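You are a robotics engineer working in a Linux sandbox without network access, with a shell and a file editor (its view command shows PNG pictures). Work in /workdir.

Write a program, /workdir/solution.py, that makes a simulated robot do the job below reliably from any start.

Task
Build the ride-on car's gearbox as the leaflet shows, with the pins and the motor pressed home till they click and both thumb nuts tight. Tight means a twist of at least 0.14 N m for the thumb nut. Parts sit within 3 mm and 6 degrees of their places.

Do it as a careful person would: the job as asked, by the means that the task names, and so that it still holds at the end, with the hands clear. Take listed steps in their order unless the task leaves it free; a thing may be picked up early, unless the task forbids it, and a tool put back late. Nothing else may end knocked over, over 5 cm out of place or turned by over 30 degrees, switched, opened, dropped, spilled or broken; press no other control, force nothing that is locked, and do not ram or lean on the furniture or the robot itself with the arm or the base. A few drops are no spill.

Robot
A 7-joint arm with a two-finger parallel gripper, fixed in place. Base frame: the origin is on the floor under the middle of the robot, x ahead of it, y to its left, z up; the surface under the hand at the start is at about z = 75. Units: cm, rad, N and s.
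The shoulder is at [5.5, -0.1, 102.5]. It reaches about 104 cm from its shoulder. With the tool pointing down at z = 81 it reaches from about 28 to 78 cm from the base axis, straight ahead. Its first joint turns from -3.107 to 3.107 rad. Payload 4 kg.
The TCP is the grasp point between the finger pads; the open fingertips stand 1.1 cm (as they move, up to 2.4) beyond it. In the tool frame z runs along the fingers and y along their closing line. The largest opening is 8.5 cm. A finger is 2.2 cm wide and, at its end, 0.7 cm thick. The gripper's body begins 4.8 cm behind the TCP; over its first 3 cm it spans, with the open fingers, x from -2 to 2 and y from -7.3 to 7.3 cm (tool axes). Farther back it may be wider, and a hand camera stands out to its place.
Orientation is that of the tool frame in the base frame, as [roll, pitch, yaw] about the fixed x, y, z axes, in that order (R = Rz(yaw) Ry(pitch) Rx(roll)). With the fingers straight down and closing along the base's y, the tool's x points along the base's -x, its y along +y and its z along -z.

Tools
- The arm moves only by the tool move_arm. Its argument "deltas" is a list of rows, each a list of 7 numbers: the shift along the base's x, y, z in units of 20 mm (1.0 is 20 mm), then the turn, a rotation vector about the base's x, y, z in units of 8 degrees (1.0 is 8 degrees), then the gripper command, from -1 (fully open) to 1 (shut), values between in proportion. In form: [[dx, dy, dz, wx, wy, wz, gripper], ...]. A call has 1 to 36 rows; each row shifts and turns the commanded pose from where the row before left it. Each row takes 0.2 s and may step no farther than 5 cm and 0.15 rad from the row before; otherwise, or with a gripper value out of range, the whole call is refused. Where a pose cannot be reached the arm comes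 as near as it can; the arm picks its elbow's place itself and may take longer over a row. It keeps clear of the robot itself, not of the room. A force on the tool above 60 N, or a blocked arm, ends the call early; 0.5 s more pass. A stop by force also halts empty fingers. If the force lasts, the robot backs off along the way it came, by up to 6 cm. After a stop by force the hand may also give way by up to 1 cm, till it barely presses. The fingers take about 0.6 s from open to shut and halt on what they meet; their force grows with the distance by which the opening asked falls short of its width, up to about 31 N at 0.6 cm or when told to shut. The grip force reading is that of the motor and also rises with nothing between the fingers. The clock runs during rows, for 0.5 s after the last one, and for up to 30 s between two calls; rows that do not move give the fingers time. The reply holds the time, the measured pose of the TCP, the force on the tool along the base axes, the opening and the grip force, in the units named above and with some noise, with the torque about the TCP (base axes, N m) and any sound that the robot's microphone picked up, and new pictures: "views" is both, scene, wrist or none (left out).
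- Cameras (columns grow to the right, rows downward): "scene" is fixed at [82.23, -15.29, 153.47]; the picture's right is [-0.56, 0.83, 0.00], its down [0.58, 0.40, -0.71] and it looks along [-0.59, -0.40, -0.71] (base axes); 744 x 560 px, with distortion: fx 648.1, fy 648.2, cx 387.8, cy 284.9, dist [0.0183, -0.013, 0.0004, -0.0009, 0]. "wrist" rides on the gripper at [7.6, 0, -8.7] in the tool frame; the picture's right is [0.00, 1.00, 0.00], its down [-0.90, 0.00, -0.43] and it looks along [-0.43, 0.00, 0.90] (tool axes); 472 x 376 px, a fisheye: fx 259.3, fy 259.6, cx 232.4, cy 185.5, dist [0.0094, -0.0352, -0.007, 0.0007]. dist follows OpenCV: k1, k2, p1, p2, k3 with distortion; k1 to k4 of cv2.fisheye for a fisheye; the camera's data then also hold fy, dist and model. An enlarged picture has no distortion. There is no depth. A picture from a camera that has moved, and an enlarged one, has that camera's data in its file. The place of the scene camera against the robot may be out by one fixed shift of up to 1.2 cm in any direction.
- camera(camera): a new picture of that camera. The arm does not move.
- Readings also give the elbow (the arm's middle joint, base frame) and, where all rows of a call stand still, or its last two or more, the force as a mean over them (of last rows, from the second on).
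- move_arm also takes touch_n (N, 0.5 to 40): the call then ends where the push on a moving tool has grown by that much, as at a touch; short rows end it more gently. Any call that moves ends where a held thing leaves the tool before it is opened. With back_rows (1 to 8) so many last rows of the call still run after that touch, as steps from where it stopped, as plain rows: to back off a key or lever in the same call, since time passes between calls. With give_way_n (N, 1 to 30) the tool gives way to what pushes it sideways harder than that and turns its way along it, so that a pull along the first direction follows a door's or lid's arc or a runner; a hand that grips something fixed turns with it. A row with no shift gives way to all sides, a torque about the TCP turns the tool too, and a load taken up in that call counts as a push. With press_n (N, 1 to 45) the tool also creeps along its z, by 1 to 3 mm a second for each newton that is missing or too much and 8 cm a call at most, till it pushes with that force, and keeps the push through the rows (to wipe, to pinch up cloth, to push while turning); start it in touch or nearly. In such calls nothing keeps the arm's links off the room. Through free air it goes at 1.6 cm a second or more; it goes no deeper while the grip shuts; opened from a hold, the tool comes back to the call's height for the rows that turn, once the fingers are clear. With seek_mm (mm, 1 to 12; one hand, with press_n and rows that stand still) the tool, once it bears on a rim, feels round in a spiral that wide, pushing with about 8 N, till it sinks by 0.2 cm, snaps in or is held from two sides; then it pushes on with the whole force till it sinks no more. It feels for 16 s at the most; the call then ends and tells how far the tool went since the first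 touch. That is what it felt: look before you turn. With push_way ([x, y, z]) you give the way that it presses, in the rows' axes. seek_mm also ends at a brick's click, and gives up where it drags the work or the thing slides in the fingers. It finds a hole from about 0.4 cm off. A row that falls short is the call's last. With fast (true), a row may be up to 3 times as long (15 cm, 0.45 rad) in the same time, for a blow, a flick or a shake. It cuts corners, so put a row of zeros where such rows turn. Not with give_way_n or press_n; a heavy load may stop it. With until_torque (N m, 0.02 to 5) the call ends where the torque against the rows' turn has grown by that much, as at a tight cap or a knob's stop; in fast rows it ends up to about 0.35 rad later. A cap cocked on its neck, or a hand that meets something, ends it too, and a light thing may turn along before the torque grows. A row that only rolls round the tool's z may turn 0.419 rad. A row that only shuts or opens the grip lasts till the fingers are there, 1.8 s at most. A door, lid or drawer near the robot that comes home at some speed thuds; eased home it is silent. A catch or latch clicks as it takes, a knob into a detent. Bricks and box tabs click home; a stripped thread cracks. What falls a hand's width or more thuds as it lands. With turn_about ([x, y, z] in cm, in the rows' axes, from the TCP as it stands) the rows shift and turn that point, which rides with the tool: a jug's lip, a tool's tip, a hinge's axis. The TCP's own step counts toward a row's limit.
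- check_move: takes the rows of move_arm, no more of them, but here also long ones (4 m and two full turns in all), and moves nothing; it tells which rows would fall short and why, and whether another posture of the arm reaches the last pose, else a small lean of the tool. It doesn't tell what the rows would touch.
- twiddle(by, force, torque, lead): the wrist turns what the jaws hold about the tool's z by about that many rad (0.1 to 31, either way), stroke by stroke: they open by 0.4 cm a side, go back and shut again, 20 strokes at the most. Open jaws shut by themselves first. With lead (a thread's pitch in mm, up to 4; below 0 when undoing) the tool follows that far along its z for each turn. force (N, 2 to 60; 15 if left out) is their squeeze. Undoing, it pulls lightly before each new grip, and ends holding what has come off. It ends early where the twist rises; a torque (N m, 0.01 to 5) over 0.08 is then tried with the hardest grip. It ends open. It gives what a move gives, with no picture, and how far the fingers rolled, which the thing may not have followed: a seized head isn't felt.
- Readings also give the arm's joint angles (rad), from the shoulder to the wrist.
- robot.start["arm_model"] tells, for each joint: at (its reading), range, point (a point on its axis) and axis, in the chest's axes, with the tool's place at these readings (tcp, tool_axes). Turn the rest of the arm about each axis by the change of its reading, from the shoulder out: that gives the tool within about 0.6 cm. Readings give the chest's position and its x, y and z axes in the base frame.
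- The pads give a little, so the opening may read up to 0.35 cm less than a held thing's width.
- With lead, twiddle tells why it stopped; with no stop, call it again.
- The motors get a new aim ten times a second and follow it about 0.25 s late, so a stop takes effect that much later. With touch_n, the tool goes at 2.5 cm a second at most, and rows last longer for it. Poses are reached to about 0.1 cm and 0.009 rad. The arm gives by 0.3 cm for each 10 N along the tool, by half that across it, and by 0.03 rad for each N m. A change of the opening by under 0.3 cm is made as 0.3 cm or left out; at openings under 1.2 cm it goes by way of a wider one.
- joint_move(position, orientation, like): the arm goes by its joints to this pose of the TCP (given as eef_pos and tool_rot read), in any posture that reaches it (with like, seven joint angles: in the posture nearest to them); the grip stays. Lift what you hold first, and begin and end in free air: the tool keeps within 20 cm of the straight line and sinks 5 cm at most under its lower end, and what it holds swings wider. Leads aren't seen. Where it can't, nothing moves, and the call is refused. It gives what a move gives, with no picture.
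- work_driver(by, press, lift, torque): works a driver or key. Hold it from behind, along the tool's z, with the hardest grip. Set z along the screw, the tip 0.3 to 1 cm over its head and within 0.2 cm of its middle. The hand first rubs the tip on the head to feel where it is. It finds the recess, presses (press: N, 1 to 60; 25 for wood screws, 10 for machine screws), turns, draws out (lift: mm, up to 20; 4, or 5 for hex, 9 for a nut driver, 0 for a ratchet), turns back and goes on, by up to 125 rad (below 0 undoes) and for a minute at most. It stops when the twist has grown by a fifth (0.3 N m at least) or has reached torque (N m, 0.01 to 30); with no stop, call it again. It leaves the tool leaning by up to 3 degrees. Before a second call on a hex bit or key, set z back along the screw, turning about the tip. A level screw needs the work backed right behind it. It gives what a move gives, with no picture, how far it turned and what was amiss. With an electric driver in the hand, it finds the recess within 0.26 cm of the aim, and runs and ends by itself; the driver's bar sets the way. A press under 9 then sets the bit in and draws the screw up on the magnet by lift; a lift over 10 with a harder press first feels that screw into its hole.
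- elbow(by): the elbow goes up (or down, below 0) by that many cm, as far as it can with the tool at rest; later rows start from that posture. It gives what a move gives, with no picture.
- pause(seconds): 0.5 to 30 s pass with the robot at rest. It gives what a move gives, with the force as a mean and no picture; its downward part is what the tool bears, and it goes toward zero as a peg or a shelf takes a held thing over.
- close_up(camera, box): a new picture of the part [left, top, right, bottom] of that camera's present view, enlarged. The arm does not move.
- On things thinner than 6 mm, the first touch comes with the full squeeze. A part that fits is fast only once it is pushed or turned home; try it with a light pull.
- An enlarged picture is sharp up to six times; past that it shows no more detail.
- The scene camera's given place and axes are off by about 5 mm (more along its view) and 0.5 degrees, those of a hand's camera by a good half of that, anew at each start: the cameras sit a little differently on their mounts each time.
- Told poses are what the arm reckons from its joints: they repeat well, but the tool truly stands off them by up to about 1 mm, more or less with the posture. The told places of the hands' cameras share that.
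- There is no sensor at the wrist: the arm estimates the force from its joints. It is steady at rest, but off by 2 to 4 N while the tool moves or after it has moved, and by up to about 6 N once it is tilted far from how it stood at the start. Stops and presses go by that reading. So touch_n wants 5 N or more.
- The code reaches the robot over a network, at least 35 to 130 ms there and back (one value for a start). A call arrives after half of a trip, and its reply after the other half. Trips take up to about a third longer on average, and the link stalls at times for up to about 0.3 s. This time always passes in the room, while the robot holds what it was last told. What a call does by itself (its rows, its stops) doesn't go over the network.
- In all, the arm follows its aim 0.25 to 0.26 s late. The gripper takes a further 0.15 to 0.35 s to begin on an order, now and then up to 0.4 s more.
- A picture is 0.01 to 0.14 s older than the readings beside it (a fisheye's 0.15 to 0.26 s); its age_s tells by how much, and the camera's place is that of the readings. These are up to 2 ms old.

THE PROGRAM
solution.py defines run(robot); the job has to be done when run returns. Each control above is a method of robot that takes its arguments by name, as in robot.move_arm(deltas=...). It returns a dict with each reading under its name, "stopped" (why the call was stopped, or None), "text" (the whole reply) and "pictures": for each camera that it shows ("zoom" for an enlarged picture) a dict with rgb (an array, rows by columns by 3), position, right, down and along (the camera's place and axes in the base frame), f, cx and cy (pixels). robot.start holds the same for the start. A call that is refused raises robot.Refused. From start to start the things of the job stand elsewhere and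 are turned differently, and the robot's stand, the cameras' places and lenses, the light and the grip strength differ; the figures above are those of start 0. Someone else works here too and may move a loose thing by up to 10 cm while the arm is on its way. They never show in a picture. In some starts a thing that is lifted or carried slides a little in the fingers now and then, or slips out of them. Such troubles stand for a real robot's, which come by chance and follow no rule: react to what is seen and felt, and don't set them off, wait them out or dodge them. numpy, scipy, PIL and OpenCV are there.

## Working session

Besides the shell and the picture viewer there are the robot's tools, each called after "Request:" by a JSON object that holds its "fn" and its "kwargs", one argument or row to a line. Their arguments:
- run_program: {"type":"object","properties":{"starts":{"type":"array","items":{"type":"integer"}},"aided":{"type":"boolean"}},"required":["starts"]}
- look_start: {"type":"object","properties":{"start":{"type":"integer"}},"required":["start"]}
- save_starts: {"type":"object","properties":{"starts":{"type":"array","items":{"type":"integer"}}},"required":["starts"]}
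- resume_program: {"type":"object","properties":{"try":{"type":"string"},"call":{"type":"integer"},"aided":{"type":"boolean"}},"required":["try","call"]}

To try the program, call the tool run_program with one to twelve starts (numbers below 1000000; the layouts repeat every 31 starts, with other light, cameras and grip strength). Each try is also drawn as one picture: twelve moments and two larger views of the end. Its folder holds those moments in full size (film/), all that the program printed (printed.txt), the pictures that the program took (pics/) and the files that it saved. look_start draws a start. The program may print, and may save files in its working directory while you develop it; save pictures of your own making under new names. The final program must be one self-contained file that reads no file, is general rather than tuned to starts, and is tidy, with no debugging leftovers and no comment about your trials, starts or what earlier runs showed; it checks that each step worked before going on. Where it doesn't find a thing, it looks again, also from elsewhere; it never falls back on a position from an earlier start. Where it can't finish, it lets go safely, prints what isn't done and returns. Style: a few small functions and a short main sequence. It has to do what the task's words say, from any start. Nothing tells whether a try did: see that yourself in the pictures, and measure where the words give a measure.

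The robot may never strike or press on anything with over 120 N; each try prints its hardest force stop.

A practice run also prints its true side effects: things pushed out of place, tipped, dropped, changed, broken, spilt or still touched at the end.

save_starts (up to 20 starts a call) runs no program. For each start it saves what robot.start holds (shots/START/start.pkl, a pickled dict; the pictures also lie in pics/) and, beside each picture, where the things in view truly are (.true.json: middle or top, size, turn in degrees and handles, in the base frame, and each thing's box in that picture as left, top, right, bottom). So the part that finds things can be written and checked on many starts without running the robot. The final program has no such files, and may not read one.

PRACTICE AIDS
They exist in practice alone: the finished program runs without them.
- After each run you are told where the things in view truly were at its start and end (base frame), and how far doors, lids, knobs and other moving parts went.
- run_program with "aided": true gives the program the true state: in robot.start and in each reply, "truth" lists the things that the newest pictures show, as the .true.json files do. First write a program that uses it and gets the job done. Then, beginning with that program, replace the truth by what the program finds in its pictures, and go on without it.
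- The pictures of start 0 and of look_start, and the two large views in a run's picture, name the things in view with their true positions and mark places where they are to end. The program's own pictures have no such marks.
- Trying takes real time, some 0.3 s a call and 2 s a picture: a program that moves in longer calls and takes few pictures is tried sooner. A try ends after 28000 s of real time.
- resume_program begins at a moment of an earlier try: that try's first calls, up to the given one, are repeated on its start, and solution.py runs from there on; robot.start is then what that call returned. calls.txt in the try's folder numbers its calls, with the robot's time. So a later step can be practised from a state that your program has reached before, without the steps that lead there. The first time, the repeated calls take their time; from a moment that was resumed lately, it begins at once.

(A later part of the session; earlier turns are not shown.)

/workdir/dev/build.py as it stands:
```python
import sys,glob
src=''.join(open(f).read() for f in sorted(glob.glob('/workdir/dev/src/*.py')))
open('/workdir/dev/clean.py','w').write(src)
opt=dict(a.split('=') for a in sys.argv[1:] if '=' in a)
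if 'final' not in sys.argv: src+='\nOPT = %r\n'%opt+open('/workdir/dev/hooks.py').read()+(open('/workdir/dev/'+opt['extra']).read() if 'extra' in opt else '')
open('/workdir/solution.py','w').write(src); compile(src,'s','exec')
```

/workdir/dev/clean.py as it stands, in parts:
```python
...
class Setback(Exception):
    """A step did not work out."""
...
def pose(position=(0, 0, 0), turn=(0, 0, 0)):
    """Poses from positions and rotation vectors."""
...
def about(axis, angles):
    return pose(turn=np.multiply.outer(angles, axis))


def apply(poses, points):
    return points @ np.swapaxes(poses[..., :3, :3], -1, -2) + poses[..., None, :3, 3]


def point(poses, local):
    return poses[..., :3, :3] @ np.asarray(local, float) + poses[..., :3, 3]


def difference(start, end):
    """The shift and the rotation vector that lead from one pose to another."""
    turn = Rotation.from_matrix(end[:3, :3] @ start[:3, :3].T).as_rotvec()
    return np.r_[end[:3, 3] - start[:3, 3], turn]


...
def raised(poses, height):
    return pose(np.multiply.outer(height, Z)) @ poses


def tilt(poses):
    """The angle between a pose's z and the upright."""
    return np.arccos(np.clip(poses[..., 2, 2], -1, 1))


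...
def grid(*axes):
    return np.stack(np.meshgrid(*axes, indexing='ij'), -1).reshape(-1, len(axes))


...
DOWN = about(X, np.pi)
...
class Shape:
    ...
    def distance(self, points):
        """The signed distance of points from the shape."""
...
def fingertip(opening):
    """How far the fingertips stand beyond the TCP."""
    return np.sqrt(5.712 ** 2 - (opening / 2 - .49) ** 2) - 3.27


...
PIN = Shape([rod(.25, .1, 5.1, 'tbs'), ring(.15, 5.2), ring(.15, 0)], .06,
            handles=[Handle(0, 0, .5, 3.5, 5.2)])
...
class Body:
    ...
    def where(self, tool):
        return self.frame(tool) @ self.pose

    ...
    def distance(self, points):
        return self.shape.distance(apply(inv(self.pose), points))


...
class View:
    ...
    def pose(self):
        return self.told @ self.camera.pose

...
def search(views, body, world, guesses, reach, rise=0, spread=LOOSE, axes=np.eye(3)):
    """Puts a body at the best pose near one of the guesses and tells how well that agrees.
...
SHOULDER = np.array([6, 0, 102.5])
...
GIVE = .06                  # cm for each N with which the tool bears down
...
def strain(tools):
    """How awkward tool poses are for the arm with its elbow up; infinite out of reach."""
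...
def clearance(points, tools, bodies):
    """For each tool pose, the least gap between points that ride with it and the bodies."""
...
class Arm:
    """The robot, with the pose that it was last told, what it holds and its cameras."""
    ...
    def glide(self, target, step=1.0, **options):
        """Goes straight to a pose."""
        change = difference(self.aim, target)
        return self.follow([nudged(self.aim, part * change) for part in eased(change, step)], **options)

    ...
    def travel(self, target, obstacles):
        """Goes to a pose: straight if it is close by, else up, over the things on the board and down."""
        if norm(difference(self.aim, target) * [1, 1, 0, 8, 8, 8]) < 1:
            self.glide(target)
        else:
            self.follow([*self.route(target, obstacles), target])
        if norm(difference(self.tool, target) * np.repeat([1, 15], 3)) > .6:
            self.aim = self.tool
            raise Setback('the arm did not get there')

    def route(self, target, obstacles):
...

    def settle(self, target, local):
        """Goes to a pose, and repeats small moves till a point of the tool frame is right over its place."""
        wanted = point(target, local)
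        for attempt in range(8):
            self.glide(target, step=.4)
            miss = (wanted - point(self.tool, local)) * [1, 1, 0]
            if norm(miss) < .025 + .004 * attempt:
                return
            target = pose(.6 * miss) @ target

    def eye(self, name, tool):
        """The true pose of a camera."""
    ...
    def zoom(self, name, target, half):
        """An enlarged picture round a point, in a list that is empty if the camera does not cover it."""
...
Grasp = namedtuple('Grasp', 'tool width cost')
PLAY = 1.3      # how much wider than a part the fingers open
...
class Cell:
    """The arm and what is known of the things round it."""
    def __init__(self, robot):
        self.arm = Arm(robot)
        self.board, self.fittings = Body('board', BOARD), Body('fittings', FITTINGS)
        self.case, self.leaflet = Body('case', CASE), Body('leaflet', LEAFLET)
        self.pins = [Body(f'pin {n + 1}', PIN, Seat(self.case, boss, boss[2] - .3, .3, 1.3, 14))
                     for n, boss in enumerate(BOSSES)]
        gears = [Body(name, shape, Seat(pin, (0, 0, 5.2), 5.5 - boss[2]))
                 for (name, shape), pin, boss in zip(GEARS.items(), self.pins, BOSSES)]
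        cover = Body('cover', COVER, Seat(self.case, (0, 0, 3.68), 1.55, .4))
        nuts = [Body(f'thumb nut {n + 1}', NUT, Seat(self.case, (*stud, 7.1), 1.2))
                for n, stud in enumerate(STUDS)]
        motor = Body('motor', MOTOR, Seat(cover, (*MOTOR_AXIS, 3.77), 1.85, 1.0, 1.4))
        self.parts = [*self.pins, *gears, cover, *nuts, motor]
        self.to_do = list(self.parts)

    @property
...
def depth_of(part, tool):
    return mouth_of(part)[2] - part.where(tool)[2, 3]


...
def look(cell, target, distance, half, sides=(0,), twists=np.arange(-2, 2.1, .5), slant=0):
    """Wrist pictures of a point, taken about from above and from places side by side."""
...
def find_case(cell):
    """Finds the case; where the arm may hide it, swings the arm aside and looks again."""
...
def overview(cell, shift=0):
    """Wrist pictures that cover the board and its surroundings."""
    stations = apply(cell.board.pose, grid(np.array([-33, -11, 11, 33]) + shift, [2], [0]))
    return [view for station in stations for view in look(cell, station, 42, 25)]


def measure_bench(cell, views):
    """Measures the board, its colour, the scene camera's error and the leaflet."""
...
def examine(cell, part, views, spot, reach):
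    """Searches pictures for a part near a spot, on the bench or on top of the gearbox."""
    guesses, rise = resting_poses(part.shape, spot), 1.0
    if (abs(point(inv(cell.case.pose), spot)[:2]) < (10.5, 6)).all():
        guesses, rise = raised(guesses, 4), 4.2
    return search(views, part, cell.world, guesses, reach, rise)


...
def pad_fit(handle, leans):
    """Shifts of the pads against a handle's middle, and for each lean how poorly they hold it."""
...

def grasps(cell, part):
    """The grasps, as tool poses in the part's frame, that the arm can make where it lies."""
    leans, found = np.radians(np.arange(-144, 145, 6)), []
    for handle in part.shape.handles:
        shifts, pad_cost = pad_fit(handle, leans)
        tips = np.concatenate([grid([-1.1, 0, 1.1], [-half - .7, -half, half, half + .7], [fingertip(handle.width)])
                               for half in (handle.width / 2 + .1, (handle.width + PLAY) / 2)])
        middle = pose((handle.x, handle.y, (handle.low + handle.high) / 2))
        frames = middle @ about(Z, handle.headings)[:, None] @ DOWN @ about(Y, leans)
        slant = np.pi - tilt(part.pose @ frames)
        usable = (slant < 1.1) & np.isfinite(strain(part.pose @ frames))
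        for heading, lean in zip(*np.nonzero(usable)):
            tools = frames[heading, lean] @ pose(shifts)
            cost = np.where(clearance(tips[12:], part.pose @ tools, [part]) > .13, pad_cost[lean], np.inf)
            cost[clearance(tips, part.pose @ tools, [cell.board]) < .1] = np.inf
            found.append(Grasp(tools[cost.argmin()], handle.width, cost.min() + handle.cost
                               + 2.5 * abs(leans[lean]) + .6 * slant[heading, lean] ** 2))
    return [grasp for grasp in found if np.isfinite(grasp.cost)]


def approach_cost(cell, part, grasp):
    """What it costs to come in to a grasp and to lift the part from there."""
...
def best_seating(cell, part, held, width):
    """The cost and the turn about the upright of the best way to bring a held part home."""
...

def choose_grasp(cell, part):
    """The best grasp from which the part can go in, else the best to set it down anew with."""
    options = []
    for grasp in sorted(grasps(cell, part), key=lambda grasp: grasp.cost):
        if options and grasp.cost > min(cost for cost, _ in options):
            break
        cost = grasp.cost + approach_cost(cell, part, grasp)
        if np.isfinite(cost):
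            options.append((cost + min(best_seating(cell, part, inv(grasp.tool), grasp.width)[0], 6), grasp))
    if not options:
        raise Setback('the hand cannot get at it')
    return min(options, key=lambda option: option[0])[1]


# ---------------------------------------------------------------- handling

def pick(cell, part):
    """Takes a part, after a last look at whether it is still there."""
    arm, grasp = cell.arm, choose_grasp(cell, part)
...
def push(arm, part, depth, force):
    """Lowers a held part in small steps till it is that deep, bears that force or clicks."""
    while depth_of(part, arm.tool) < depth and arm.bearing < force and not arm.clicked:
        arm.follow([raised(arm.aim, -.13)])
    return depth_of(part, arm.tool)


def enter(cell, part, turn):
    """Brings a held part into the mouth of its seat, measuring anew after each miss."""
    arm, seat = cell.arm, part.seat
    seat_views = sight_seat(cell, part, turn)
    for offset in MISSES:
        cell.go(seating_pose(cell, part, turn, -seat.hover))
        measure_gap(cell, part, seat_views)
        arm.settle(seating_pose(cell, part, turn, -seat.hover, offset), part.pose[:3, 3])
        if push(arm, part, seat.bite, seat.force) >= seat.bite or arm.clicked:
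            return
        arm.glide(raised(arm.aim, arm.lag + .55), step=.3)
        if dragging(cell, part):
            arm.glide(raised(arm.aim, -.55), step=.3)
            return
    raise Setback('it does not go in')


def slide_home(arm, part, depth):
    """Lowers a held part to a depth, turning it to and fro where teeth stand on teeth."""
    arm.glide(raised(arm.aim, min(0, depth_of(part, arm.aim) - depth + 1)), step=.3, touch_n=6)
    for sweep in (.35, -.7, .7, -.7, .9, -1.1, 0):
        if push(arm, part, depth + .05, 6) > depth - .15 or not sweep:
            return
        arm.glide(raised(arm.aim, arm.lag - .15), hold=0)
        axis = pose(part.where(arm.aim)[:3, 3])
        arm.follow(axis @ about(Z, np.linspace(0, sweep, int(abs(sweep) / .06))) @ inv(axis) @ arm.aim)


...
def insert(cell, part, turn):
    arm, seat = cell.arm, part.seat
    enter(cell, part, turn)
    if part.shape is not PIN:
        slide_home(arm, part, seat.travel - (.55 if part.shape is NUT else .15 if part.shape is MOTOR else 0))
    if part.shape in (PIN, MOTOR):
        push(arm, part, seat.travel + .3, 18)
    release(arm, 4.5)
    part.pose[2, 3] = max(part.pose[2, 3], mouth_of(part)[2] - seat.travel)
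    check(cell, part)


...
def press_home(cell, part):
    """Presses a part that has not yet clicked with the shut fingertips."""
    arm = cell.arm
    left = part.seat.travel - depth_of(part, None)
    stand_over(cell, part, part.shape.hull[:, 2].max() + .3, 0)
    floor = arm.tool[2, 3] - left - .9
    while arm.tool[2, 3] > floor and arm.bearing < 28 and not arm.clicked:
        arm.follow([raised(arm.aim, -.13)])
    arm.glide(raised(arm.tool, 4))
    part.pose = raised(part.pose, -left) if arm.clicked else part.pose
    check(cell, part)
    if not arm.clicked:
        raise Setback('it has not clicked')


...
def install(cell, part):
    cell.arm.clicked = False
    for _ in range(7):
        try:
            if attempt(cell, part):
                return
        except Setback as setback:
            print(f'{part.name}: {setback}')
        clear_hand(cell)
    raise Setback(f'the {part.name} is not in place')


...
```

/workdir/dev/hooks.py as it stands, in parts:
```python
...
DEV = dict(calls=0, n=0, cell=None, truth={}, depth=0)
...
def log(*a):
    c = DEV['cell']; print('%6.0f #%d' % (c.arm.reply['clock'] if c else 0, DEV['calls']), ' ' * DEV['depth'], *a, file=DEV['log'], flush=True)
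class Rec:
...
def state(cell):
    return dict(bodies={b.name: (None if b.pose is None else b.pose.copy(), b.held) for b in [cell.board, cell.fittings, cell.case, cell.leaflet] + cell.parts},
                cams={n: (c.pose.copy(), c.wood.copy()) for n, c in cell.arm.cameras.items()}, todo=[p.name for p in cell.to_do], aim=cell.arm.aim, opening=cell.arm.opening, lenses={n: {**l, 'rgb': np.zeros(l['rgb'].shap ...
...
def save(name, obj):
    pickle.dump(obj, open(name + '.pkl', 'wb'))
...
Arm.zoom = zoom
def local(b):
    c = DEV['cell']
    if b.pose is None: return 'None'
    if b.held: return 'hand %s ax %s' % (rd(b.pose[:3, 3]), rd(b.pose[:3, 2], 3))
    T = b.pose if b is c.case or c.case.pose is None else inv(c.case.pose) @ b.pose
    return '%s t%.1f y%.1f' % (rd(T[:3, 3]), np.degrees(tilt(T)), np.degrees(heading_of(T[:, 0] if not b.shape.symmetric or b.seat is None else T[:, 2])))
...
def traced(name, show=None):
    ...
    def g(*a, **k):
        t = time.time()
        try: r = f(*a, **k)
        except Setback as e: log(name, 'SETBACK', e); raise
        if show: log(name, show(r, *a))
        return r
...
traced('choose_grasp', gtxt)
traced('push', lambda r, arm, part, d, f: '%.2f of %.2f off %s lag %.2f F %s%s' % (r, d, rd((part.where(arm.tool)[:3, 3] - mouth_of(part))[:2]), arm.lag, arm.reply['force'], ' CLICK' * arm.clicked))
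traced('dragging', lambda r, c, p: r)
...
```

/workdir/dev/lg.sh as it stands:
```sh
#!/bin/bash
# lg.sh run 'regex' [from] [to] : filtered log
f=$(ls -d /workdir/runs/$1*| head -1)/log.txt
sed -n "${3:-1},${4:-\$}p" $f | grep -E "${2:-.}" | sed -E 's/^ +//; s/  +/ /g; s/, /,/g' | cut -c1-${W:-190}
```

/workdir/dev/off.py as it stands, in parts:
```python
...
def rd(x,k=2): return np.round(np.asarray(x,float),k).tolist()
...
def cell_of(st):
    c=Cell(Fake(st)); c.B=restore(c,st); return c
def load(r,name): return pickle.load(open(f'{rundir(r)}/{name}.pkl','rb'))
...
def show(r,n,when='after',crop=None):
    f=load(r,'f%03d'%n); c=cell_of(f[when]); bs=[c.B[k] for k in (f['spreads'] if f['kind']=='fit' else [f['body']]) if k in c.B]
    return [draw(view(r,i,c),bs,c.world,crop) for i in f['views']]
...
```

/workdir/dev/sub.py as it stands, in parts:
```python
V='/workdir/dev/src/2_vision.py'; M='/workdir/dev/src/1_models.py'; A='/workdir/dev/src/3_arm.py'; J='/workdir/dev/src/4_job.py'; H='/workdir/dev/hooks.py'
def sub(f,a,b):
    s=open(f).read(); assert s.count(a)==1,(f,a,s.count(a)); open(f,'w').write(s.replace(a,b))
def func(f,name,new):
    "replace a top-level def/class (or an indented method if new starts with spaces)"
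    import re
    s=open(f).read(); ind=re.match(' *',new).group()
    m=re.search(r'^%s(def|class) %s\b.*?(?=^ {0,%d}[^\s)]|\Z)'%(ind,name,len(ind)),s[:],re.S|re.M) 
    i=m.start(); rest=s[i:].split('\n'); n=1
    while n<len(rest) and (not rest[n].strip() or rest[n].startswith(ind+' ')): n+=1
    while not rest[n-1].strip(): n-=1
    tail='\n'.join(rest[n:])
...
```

```bash
cd /workdir; cat > /tmp/e.py <<'E'
import sys; sys.path.insert(0,'dev')
from sub import *
func(J,'grasps','''def grasps(cell, part):
    """The grasps, as tool poses in the part's frame, that the arm can make where it lies."""
    leans, found = np.radians(np.arange(-144, 145, 6)), []
    for handle in part.shape.handles:
        shifts, pad_cost = pad_fit(handle, leans)
        half, tip = (handle.width + PLAY) / 2, fingertip(handle.width)
        fingers = grid([-1.1, 0, 1.1], [-half - .7, -half, half, half + .7], tip - np.arange(0, 2.1, .5))
        tips = grid([-1.1, 1.1], [-half - .7, 0, half + .7], [tip])
        middle = pose((handle.x, handle.y, (handle.low + handle.high) / 2))
        frames = middle @ about(Z, handle.headings)[:, None] @ DOWN @ about(Y, leans)
        gaps = part.shape.distance(apply(frames[0, :, None] @ pose(shifts), fingers)).min(-1)
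        pad_cost[gaps < .13] = np.inf
        slant = np.pi - tilt(part.pose @ frames)
        usable = (slant < 1.1) & np.isfinite(strain(part.pose @ frames) + pad_cost.min(1))
        for heading, lean in zip(*np.nonzero(usable)):
            tools = frames[heading, lean] @ pose(shifts)
            cost = np.where(clearance(tips, part.pose @ tools, [cell.board]) > .1, pad_cost[lean], np.inf)
            found.append(Grasp(tools[cost.argmin()], handle.width, cost.min() + handle.cost
                               + 2.5 * abs(leans[lean]) + .6 * slant[heading, lean] ** 2))
    return [grasp for grasp in found if np.isfinite(grasp.cost)]
''')
func(J,'choose_grasp','''def choose_grasp(cell, part):
    """The best grasp from which the part can go in, else the best to set it down anew with."""
    best, seatings = Grasp(None, 0, np.inf), {}
    for grasp in sorted(grasps(cell, part), key=lambda grasp: grasp.cost):
        held = inv(grasp.tool)
        kind = tuple(held[:3, 2 * part.shape.symmetric:].round(2).flat)
        if grasp.cost > best.cost:
            break
        if kind not in seatings:
            seatings[kind] = min(best_seating(cell, part, held, grasp.width)[0], 6)
        cost = grasp.cost + seatings[kind] + cell.luck.random() * cell.misses / 2
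        if cost < best.cost:
            grasp = grasp._replace(cost=cost + approach_cost(cell, part, grasp))
            best = min(best, grasp, key=lambda grasp: grasp.cost)
    if best.tool is None:
        raise Setback('the hand cannot get at it')
    return best
''')
sub(J,'''        self.to_do = list(self.parts)
''','''        self.to_do, self.misses, self.luck = list(self.parts), 0, np.random.default_rng(0)
''')
sub(J,'''    return search(views, part, cell.world, guesses, reach, rise)
''','''    score = search(views, part, cell.world, guesses, reach, rise)
    if part.shape is PIN and part.pose[:3, 2] @ (SHOULDER + 90 * Z - spot) < 0:
        part.pose = part.pose @ pose(2 * PIN.centre) @ DOWN     # its two ends are alike
    return score
''')
func(J,'push','''def push(arm, distance, force):
    """Lowers the tool in steps till it has gone that far, bears that force or something clicks."""
    floor = arm.tool[2, 3] - distance
    while arm.tool[2, 3] > floor and arm.bearing < force and not arm.clicked:
        step = np.clip(min(arm.tool[2, 3] - floor, (force - arm.bearing) * GIVE) + .03, .1, .6)
        arm.follow(raised(arm.aim, -step * np.array([.4, .8, 1])), hold=0)


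def lower(arm, part, depth, force):
    """Pushes a held part toward a depth in its seat, and tells how deep it got."""
    push(arm, depth - depth_of(part, arm.tool), force)
    return depth_of(part, arm.tool)
''')
sub(J,'if push(arm, part, seat.bite, seat.force)','if lower(arm, part, seat.bite, seat.force)')
sub(J,'if push(arm, part, depth + .05, 6)','if lower(arm, part, depth + .05, 6)')
sub(J,'        push(arm, part, seat.travel + .3, 18)','        lower(arm, part, seat.travel + .3, 18)')
sub(J,'''    floor = arm.tool[2, 3] - left - .9
    while arm.tool[2, 3] > floor and arm.bearing < 28 and not arm.clicked:
        arm.follow([raised(arm.aim, -.13)])
''','''    push(arm, left + .9, 28)
''')
sub(J,"boss[2] - .3, .3, 1.3, 14))","boss[2] - .3, .3, 1.3, 15))")
sub(J,'''    for _ in range(7):
        try:
            if attempt''','''    for cell.misses in range(7):
        try:
            if attempt''')
func(A,'settle','''    def settle(self, target, local):
        """Goes to a pose, and repeats small moves till a point of the tool frame is right over its place."""
        wanted = point(target, local)
        for attempt in range(6):
            self.glide(target, step=.4, hold=0)
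            miss = (wanted - point(self.tool, local)) * [1, 1, 0]
            if norm(miss) < .03 + .005 * attempt:
                break
            target = pose(.7 * miss) @ target
        self.aim = raised(self.aim, self.lag)
''')
sub(A,'''        if norm(difference(self.tool, target) * np.repeat([1, 15], 3)) > .6:
            self.aim = self.tool
            raise Setback('the arm did not get there')
''','''        miss = norm(difference(self.tool, target) * np.repeat([1, 15], 3))
        if miss > .17:
            self.aim = self.tool
            if miss > .6:
                raise Setback('the arm did not get there')
            self.glide(target)
''')
sub(H,"traced('push', lambda r, arm, part, d, f:","traced('lower', lambda r, arm, part, d, f:")
sub(H,"def local(b):","""_follow = Arm.follow
def follow(self, path, hold=1, **k):
    r = _follow(self, path, hold, **k); print('       dev', rd(difference(self.aim, self.tool)[:3]), rd(np.degrees(difference(self.aim, self.tool)[3:]), 1), file=DEV['raw'], flush=True); return r
Arm.follow = follow
def local(b):""")
sub(H,"""        if show: log(name, show(r, *a))""","""        if show: log(name, show(r, *a), '(%.0fs)' % (time.time() - t) if time.time() - t > 3 and name in ('choose_grasp', 'survey') else '')""")
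E
python3 /tmp/e.py; cat > /tmp/t1.py <<'E'
import sys; sys.path.insert(0,'/workdir/dev')
from off import *
r='016_start14'
c=cell_of(load(r,'s_greengear'))
for p in c.to_do:
    if p.pose is None: print(p.name,None); continue
    if tilt(p.pose)>2: p.pose=p.pose@pose(2*p.shape.centre)@DOWN
    t=time.time(); g=choose_grasp(c,p); print(p.name,round(g.cost,2), g.width, rd(g.tool[:3,3]), round(np.degrees(np.pi-tilt(g.tool))), round(np.degrees(tilt(p.pose))), round(time.time()-t,1))
E
python3 /tmp/t1.py
```

```text
green gear 1.11 1.3 [0.0, -0.0, 4.29] 0 2 1.0
cover 2.35 1.2 [-0.72, -0.0, 6.31] 6 1 0.9
thumb nut 1 0.69 2.16 [-0.2, -0.34, 2.67] 12 5 0.8
thumb nut 2 0.41 2.16 [-0.0, -0.0, 2.71] 0 10 0.8
motor 2.15 2.77 [-0.08, -0.3, 5.92] 18 9 1.7
```

```bash
cd /workdir; python3 dev/build.py resume=/workdir/runs/016_start14/s_greengear.pkl; sed -n 470,474p runs/016_start14/calls.txt
```

```text
470 800.0 s move_arm
471 800.1 s close_up
472 800.3 s close_up
473 806.9 s move_arm
474 807.0 s close_up
```

Request:
{"fn": "resume_program", "kwargs": {
  "try": "016_start14",
  "call": 472,
  "aided": true
}}

```text
start 14: the program ran to its end; ended at 1535 s after 251 calls; force stops 0; side effects: none; picture: runs/017_start14/film.png
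truly, at the start (base frame, cm): output gear middle [4.0, -57.6, 77.4], turned 93.0 degrees; blue gear middle [33.4, -34.9, 77.7], turned 148.0 degrees; orange gear middle [-0.3, -43.3, 77.7], turned 63.0 degrees; green gear middle [17.0, -57.4, 77.6], turned -75.0 degrees; gearbox cover middle [47.2, -59.3, 78.8], turned -9.0 degrees; steel pin middle [58.2, -39.3, 79.0], turned 180.0 degrees; steel pin middle [54.8, -39.3, 79.0], turned 180.0 degrees; steel pin middle [51.4, -39.3, 79.0], turned 180.0 degrees; steel pin middle [48.0, -39.3, 79.0], turned 180.0 degrees; thumb nut middle [63.8, -43.4, 77.0], turned -102.0 degrees; thumb nut middle [34.6, -54.0, 77.0], turned -15.0 degrees; drive motor middle [11.4, -37.9, 79.7], turned 108.0 degrees; gearbox case middle [31.9, -45.5, 79.9], turned 180.0 degrees; gearbox job board middle [32.0, -45.5, 77.1], turned 180.0 degrees
truly, at the end (base frame, cm): gearbox cover middle [31.9, -45.5, 81.0], turned -180.0 degrees; thumb nut middle [33.4, -42.4, 82.9], turned -153.0 degrees; thumb nut middle [29.5, -48.6, 82.9], turned -62.0 degrees; drive motor middle [25.2, -45.6, 83.8], turned 96.0 degrees; gearbox case middle [31.9, -45.5, 79.9], turned -180.0 degrees; gearbox job board middle [32.0, -45.5, 77.1], turned 180.0 degrees; toy gearbox leaflet middle [15.0, -73.0, 88.3], turned 180.0 degrees; test button middle [42.0, -70.0, 77.0], slid to -0.0 (shut 0.0, open 0.3); battery tester middle [42.0, -74.0, 76.5], turned 180.0 degrees; screwdriver middle [56.3, -64.3, 75.8], turned -160.0 degrees
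truly, parts that move: test button slides from 0 (shut) to 3 (open) mm: -0 at the start, -0 to -0 on the way, -0 at the end; tester spring slides from 0 (shut) to 3 (open) mm: -0 at the start, -0 to -0 on the way, -0 at the end
```

```bash
cd /workdir; cat runs/017_start14/printed.txt; dev/lg.sh 017 'choose_grasp|pick|=====|SETBACK|check|inspect|attempt|!|lower|gap|drag|end' | cut -c1-170
```

```text
800 #0 ===== green gear
810 #5 inspect True green gear [14.85,11.85,-0.03] t0.1 y-66.9 ERR@5 [-0.0,0.0,0.0] tilt 0/0 
810 #5 choose_grasp green gear cost 1.10 lean 0 slant 0 w 1.3 at [0.0,0.0,4.29] twist -41 
825 #10 pick w 1.27 hand [-0.01,-0.0,4.23] ax [0.0,0.0,-1.0] 
834 #16 measure_gap hand [-0.02,-0.01,4.23] ax [0.015,0.007,-1.0] ERR@16 [0.0,0.0,0.0] tilt 0/1 
847 #27 lower 0.40 of 0.30 off [0.01,-0.03] lag 0.05 F [0.8,2.7,-0.4] 
855 #33 lower 2.38 of 2.47 off [0.04,-0.03] lag 0.39 F [-1.5,3.8,5.0] 
860 #38 check [4.34,0.44,3.07] t0.2 y-120.4 left 0.05 off [0.01,0.03] ERR@38 [0.0,0.0,0.0] tilt 0/0 
860 #38 attempt green gear HOME 
860 #38 ===== cover
868 #42 inspect True cover [-15.31,13.81,-0.03] t0.1 y171.2 ERR@42 [-0.0,0.0,0.0] tilt 0/0 
868 #42 choose_grasp cover cost 2.43 lean 6 slant 6 w 1.2 at [-0.72,-0.0,6.31] twist -131 
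888 #48 pick w 1.20 hand [-0.11,-0.0,6.35] ax [-0.105,0.0,-0.995] 
904 #56 measure_gap hand [-0.09,0.0,6.33] ax [-0.116,0.0,-0.993] ERR@56 [0.0,-0.0,-0.1] tilt 0/0 
916 #66 lower 0.52 of 0.40 off [-0.0,-0.04] lag -0.07 F [1.0,2.1,-2.9] 
926 #74 lower 1.55 of 1.60 off [-0.02,-0.03] lag 0.41 F [-1.1,3.4,6.8] 
930 #79 check [0.01,0.03,2.15] t0.2 y-0.2 left 0.02 off [-0.01,-0.03] ERR@79 [-0.0,0.0,0.0] tilt 0/0 
930 #79 attempt cover HOME 
930 #79 ===== thumb nut 1
938 #83 inspect True thumb nut 1 [-32.0,-2.13,-0.09] t0.1 y-51.6 ERR@83 [-0.0,-0.0,-0.0] tilt 0/0 
938 #83 choose_grasp thumb nut 1 cost 1.31 lean 6 slant 6 w 2.2 at [-0.14,0.14,2.7] twist -2 
955 #88 pick w 2.20 hand [-0.03,-0.0,2.67] ax [0.105,0.0,-0.995] 
962 #94 measure_gap hand [0.02,0.0,2.55] ax [0.099,0.006,-0.995] ERR@94 [-0.0,-0.0,-0.0] tilt 1/1 
971 #102 lower 0.38 of 0.30 off [-0.02,-0.03] lag -0.06 F [0.6,1.8,-0.3] 
974 #104 lower 0.74 of 0.70 off [-0.03,-0.03] lag -0.04 F [0.6,2.3,-1.6] 
978 #109 check [-1.55,-3.09,6.22] t1.2 y-155.9 left 0.32 off [-0.05,-0.01] ERR@109 [-0.1,0.1,-0.1] tilt 1/0 
986 #113 ! fingers rolled: 15.708
1047 #114 ! fingers rolled: 15.708
1117 #115 ! fingers rolled: 6.51
1117 #115 ! stopped: the twist at the wrist rose to the torque asked for
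1168 #118 check [-1.6,-3.04,5.72] t1.4 y-155.6 left -0.18 off [-0.0,-0.06] ERR@118 [0.0,0.1,-0.1] tilt 1/0 
1168 #118 attempt thumb nut 1 HOME 
1168 #118 ===== thumb nut 2
1175 #122 inspect True thumb nut 2 [-2.71,8.62,-0.16] t0.1 y-52.7 ERR@122 [-0.0,-0.0,-0.1] tilt 0/0 
1175 #122 choose_grasp thumb nut 2 cost 0.70 lean 0 slant 0 w 2.2 at [-0.0,-0.0,2.66] twist -33 
1192 #127 pick w 2.20 hand [0.02,-0.0,2.68] ax [0.0,0.0,-1.0] 
1197 #133 measure_gap hand [-0.05,-0.01,2.7] ax [0.004,0.01,-1.0] ERR@133 [-0.0,0.2,-0.2] tilt 1/2 
1208 #142 lower 0.26 of 0.30 off [-0.0,-0.04] lag 0.33 F [1.1,1.9,5.6] 
1210 #145 dragging False 
1212 #148 measure_gap hand [-0.04,-0.0,2.72] ax [-0.006,0.016,-1.0] ERR@148 [0.0,0.2,-0.2] tilt 1/1 
1218 #153 lower 0.31 of 0.30 off [0.04,-0.05] lag 0.06 F [-0.1,3.5,1.5] 
1221 #155 lower 0.32 of 0.70 off [0.04,-0.06] lag 0.38 F [-0.5,4.8,6.7] 
1225 #158 lower 0.32 of 0.70 off [0.02,-0.06] lag 0.39 F [-1.0,3.1,7.1] 
1230 #161 lower 0.32 of 0.70 off [0.03,-0.06] lag 0.39 F [1.2,2.1,5.9] 
1235 #164 lower 0.32 of 0.70 off [0.02,-0.07] lag 0.39 F [-0.6,2.7,5.1] 
1240 #167 lower 0.32 of 0.70 off [0.05,-0.06] lag 0.39 F [1.4,3.7,6.0] 
1246 #170 lower 0.33 of 0.70 off [0.03,-0.05] lag 0.38 F [0.0,1.8,6.7] 
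1252 #173 lower 0.33 of 0.70 off [0.02,-0.02] lag 0.38 F [-2.1,3.4,7.2] 
1257 #178 check [2.39,3.03,6.2] t0.8 y-109.9 left 0.30 off [0.01,0.07] ERR@178 [0.0,0.0,-0.1] tilt 1/0 
1269 #187 ! fingers rolled: 15.533
1331 #188 ! fingers rolled: 15.708
1402 #189 ! fingers rolled: 6.51
1402 #189 ! stopped: the twist at the wrist rose to the torque asked for
1452 #192 check [2.35,3.01,5.64] t1.1 y-112.6 left -0.26 off [0.05,0.1] ERR@192 [-0.0,0.1,-0.2] tilt 1/0 
1452 #192 attempt thumb nut 2 HOME 
1452 #192 ===== motor
1460 #196 inspect True motor [20.41,-7.7,-0.18] t0.1 y-56.3 ERR@196 [-0.0,-0.0,-0.0] tilt 0/0 
1460 #196 choose_grasp motor cost 0.45 lean 0 slant 0 w 2.8 at [0.0,0.0,5.92] twist 4 
1474 #201 pick w 2.79 hand [0.0,-0.0,5.93] ax [-0.0,0.0,-1.0] 
1480 #207 measure_gap hand [0.06,0.01,5.8] ax [0.001,0.001,-1.0] ERR@207 [-0.1,-0.0,-0.0] tilt 0/0 
1498 #222 lower 1.03 of 1.00 off [-0.01,-0.03] lag 0.06 F [-1.0,3.3,-0.2] 
1503 #226 lower 1.76 of 1.75 off [-0.03,-0.05] lag 0.09 F [-0.3,3.9,-0.7] 
1506 #229 lower 1.81 of 2.15 off [0.03,-0.09] lag 1.10 F [-1.9,9.5,18.5] 
1511 #234 check [6.68,0.12,4.09] t0.1 y7.2 left 0.02 off [0.01,-0.07] ERR@234 [0.0,0.0,-0.0] tilt 0/0 
1526 #244 ! heard: snap
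1530 #247 check [6.67,0.09,3.96] t0.1 y-21.3 left -0.10 off [0.01,-0.02] ERR@247 [0.0,-0.0,-0.0] tilt 0/0 
1530 #247 attempt motor HOME 
1535 #251 end,real 1950 s TODO []
```

View /workdir/runs/017_start14/film.png

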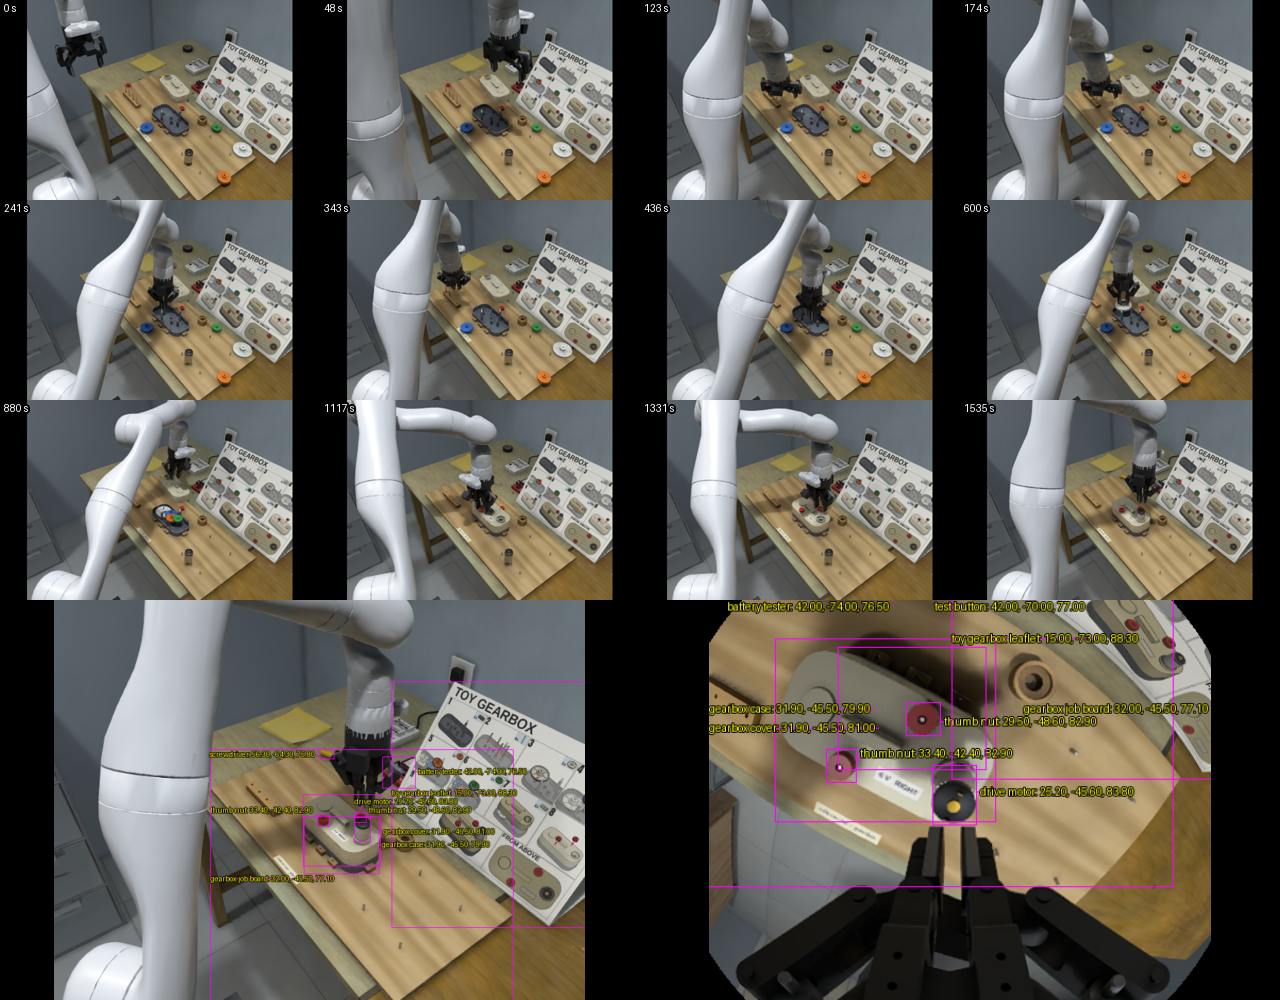

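```bash
cd /workdir; df -h /workdir | tail -1; du -sh runs
cat > dev/x_data.py <<'E'
def _run(robot):
    cell = Cell(robot); arm = cell.arm
    find_case(cell); views = overview(cell); measure_bench(cell, views)
    data = dict(overview=[v.id for v in views], parts={}, state=state(cell))
    save('data', data)
    TR = {k: ts for k, (n, ts) in DEV['truth'].items()}
    for t in robot.start['truth']:
        TR.setdefault(t['name'], [x for x in robot.start['truth'] if x['name'] == t['name']])
    data['truth'] = TR
    for part in cell.parts[4:] + cell.pins[:1]:
        key = ''.join(x for x in part.name if not x.isdigit()).strip()
        ts = [t for k in TR if k.endswith(key) for t in TR[k] if 'centre' in t]
        if part.name.endswith('2'): ts = ts[1:]
        if not ts: log('no truth', part.name); continue
        t = ts[0]; spot = np.array(t['centre']); size = part.shape.radius; d = dict(truth=t)
        for k, kw in (dict(A=dict(sides=(-10, -5, 5, 10), slant=.25), B=dict(slant=-.15), C=dict(slant=.65))).items():
            try: d[k] = [v.id for v in look(cell, spot, 21 + size / 2, size + 2.5, **kw)]
            except Setback as e: log('look failed', part.name, k, e); d[k] = []
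            if k == 'A': d['S'] = [v.id for v in arm.zoom('scene', spot, size + 2.5)]
        data['parts'][part.name] = d; save('data', data)
E
python3 dev/build.py extra=x_data.py; python3 -c "
import pickle,json
print(json.load(open('shots/0/pics/000_scene.true.json')) if 0 else '')"; ls shots/0 shots/0/pics
```

```text
/dev/vda        252G  1.8G   80G   3% /
336M	runs

shots/0:
pics
start.pkl

shots/0/pics:
000_scene.json
000_scene.png
000_scene.true.json
000_wrist.json
000_wrist.png
000_wrist.true.json
```

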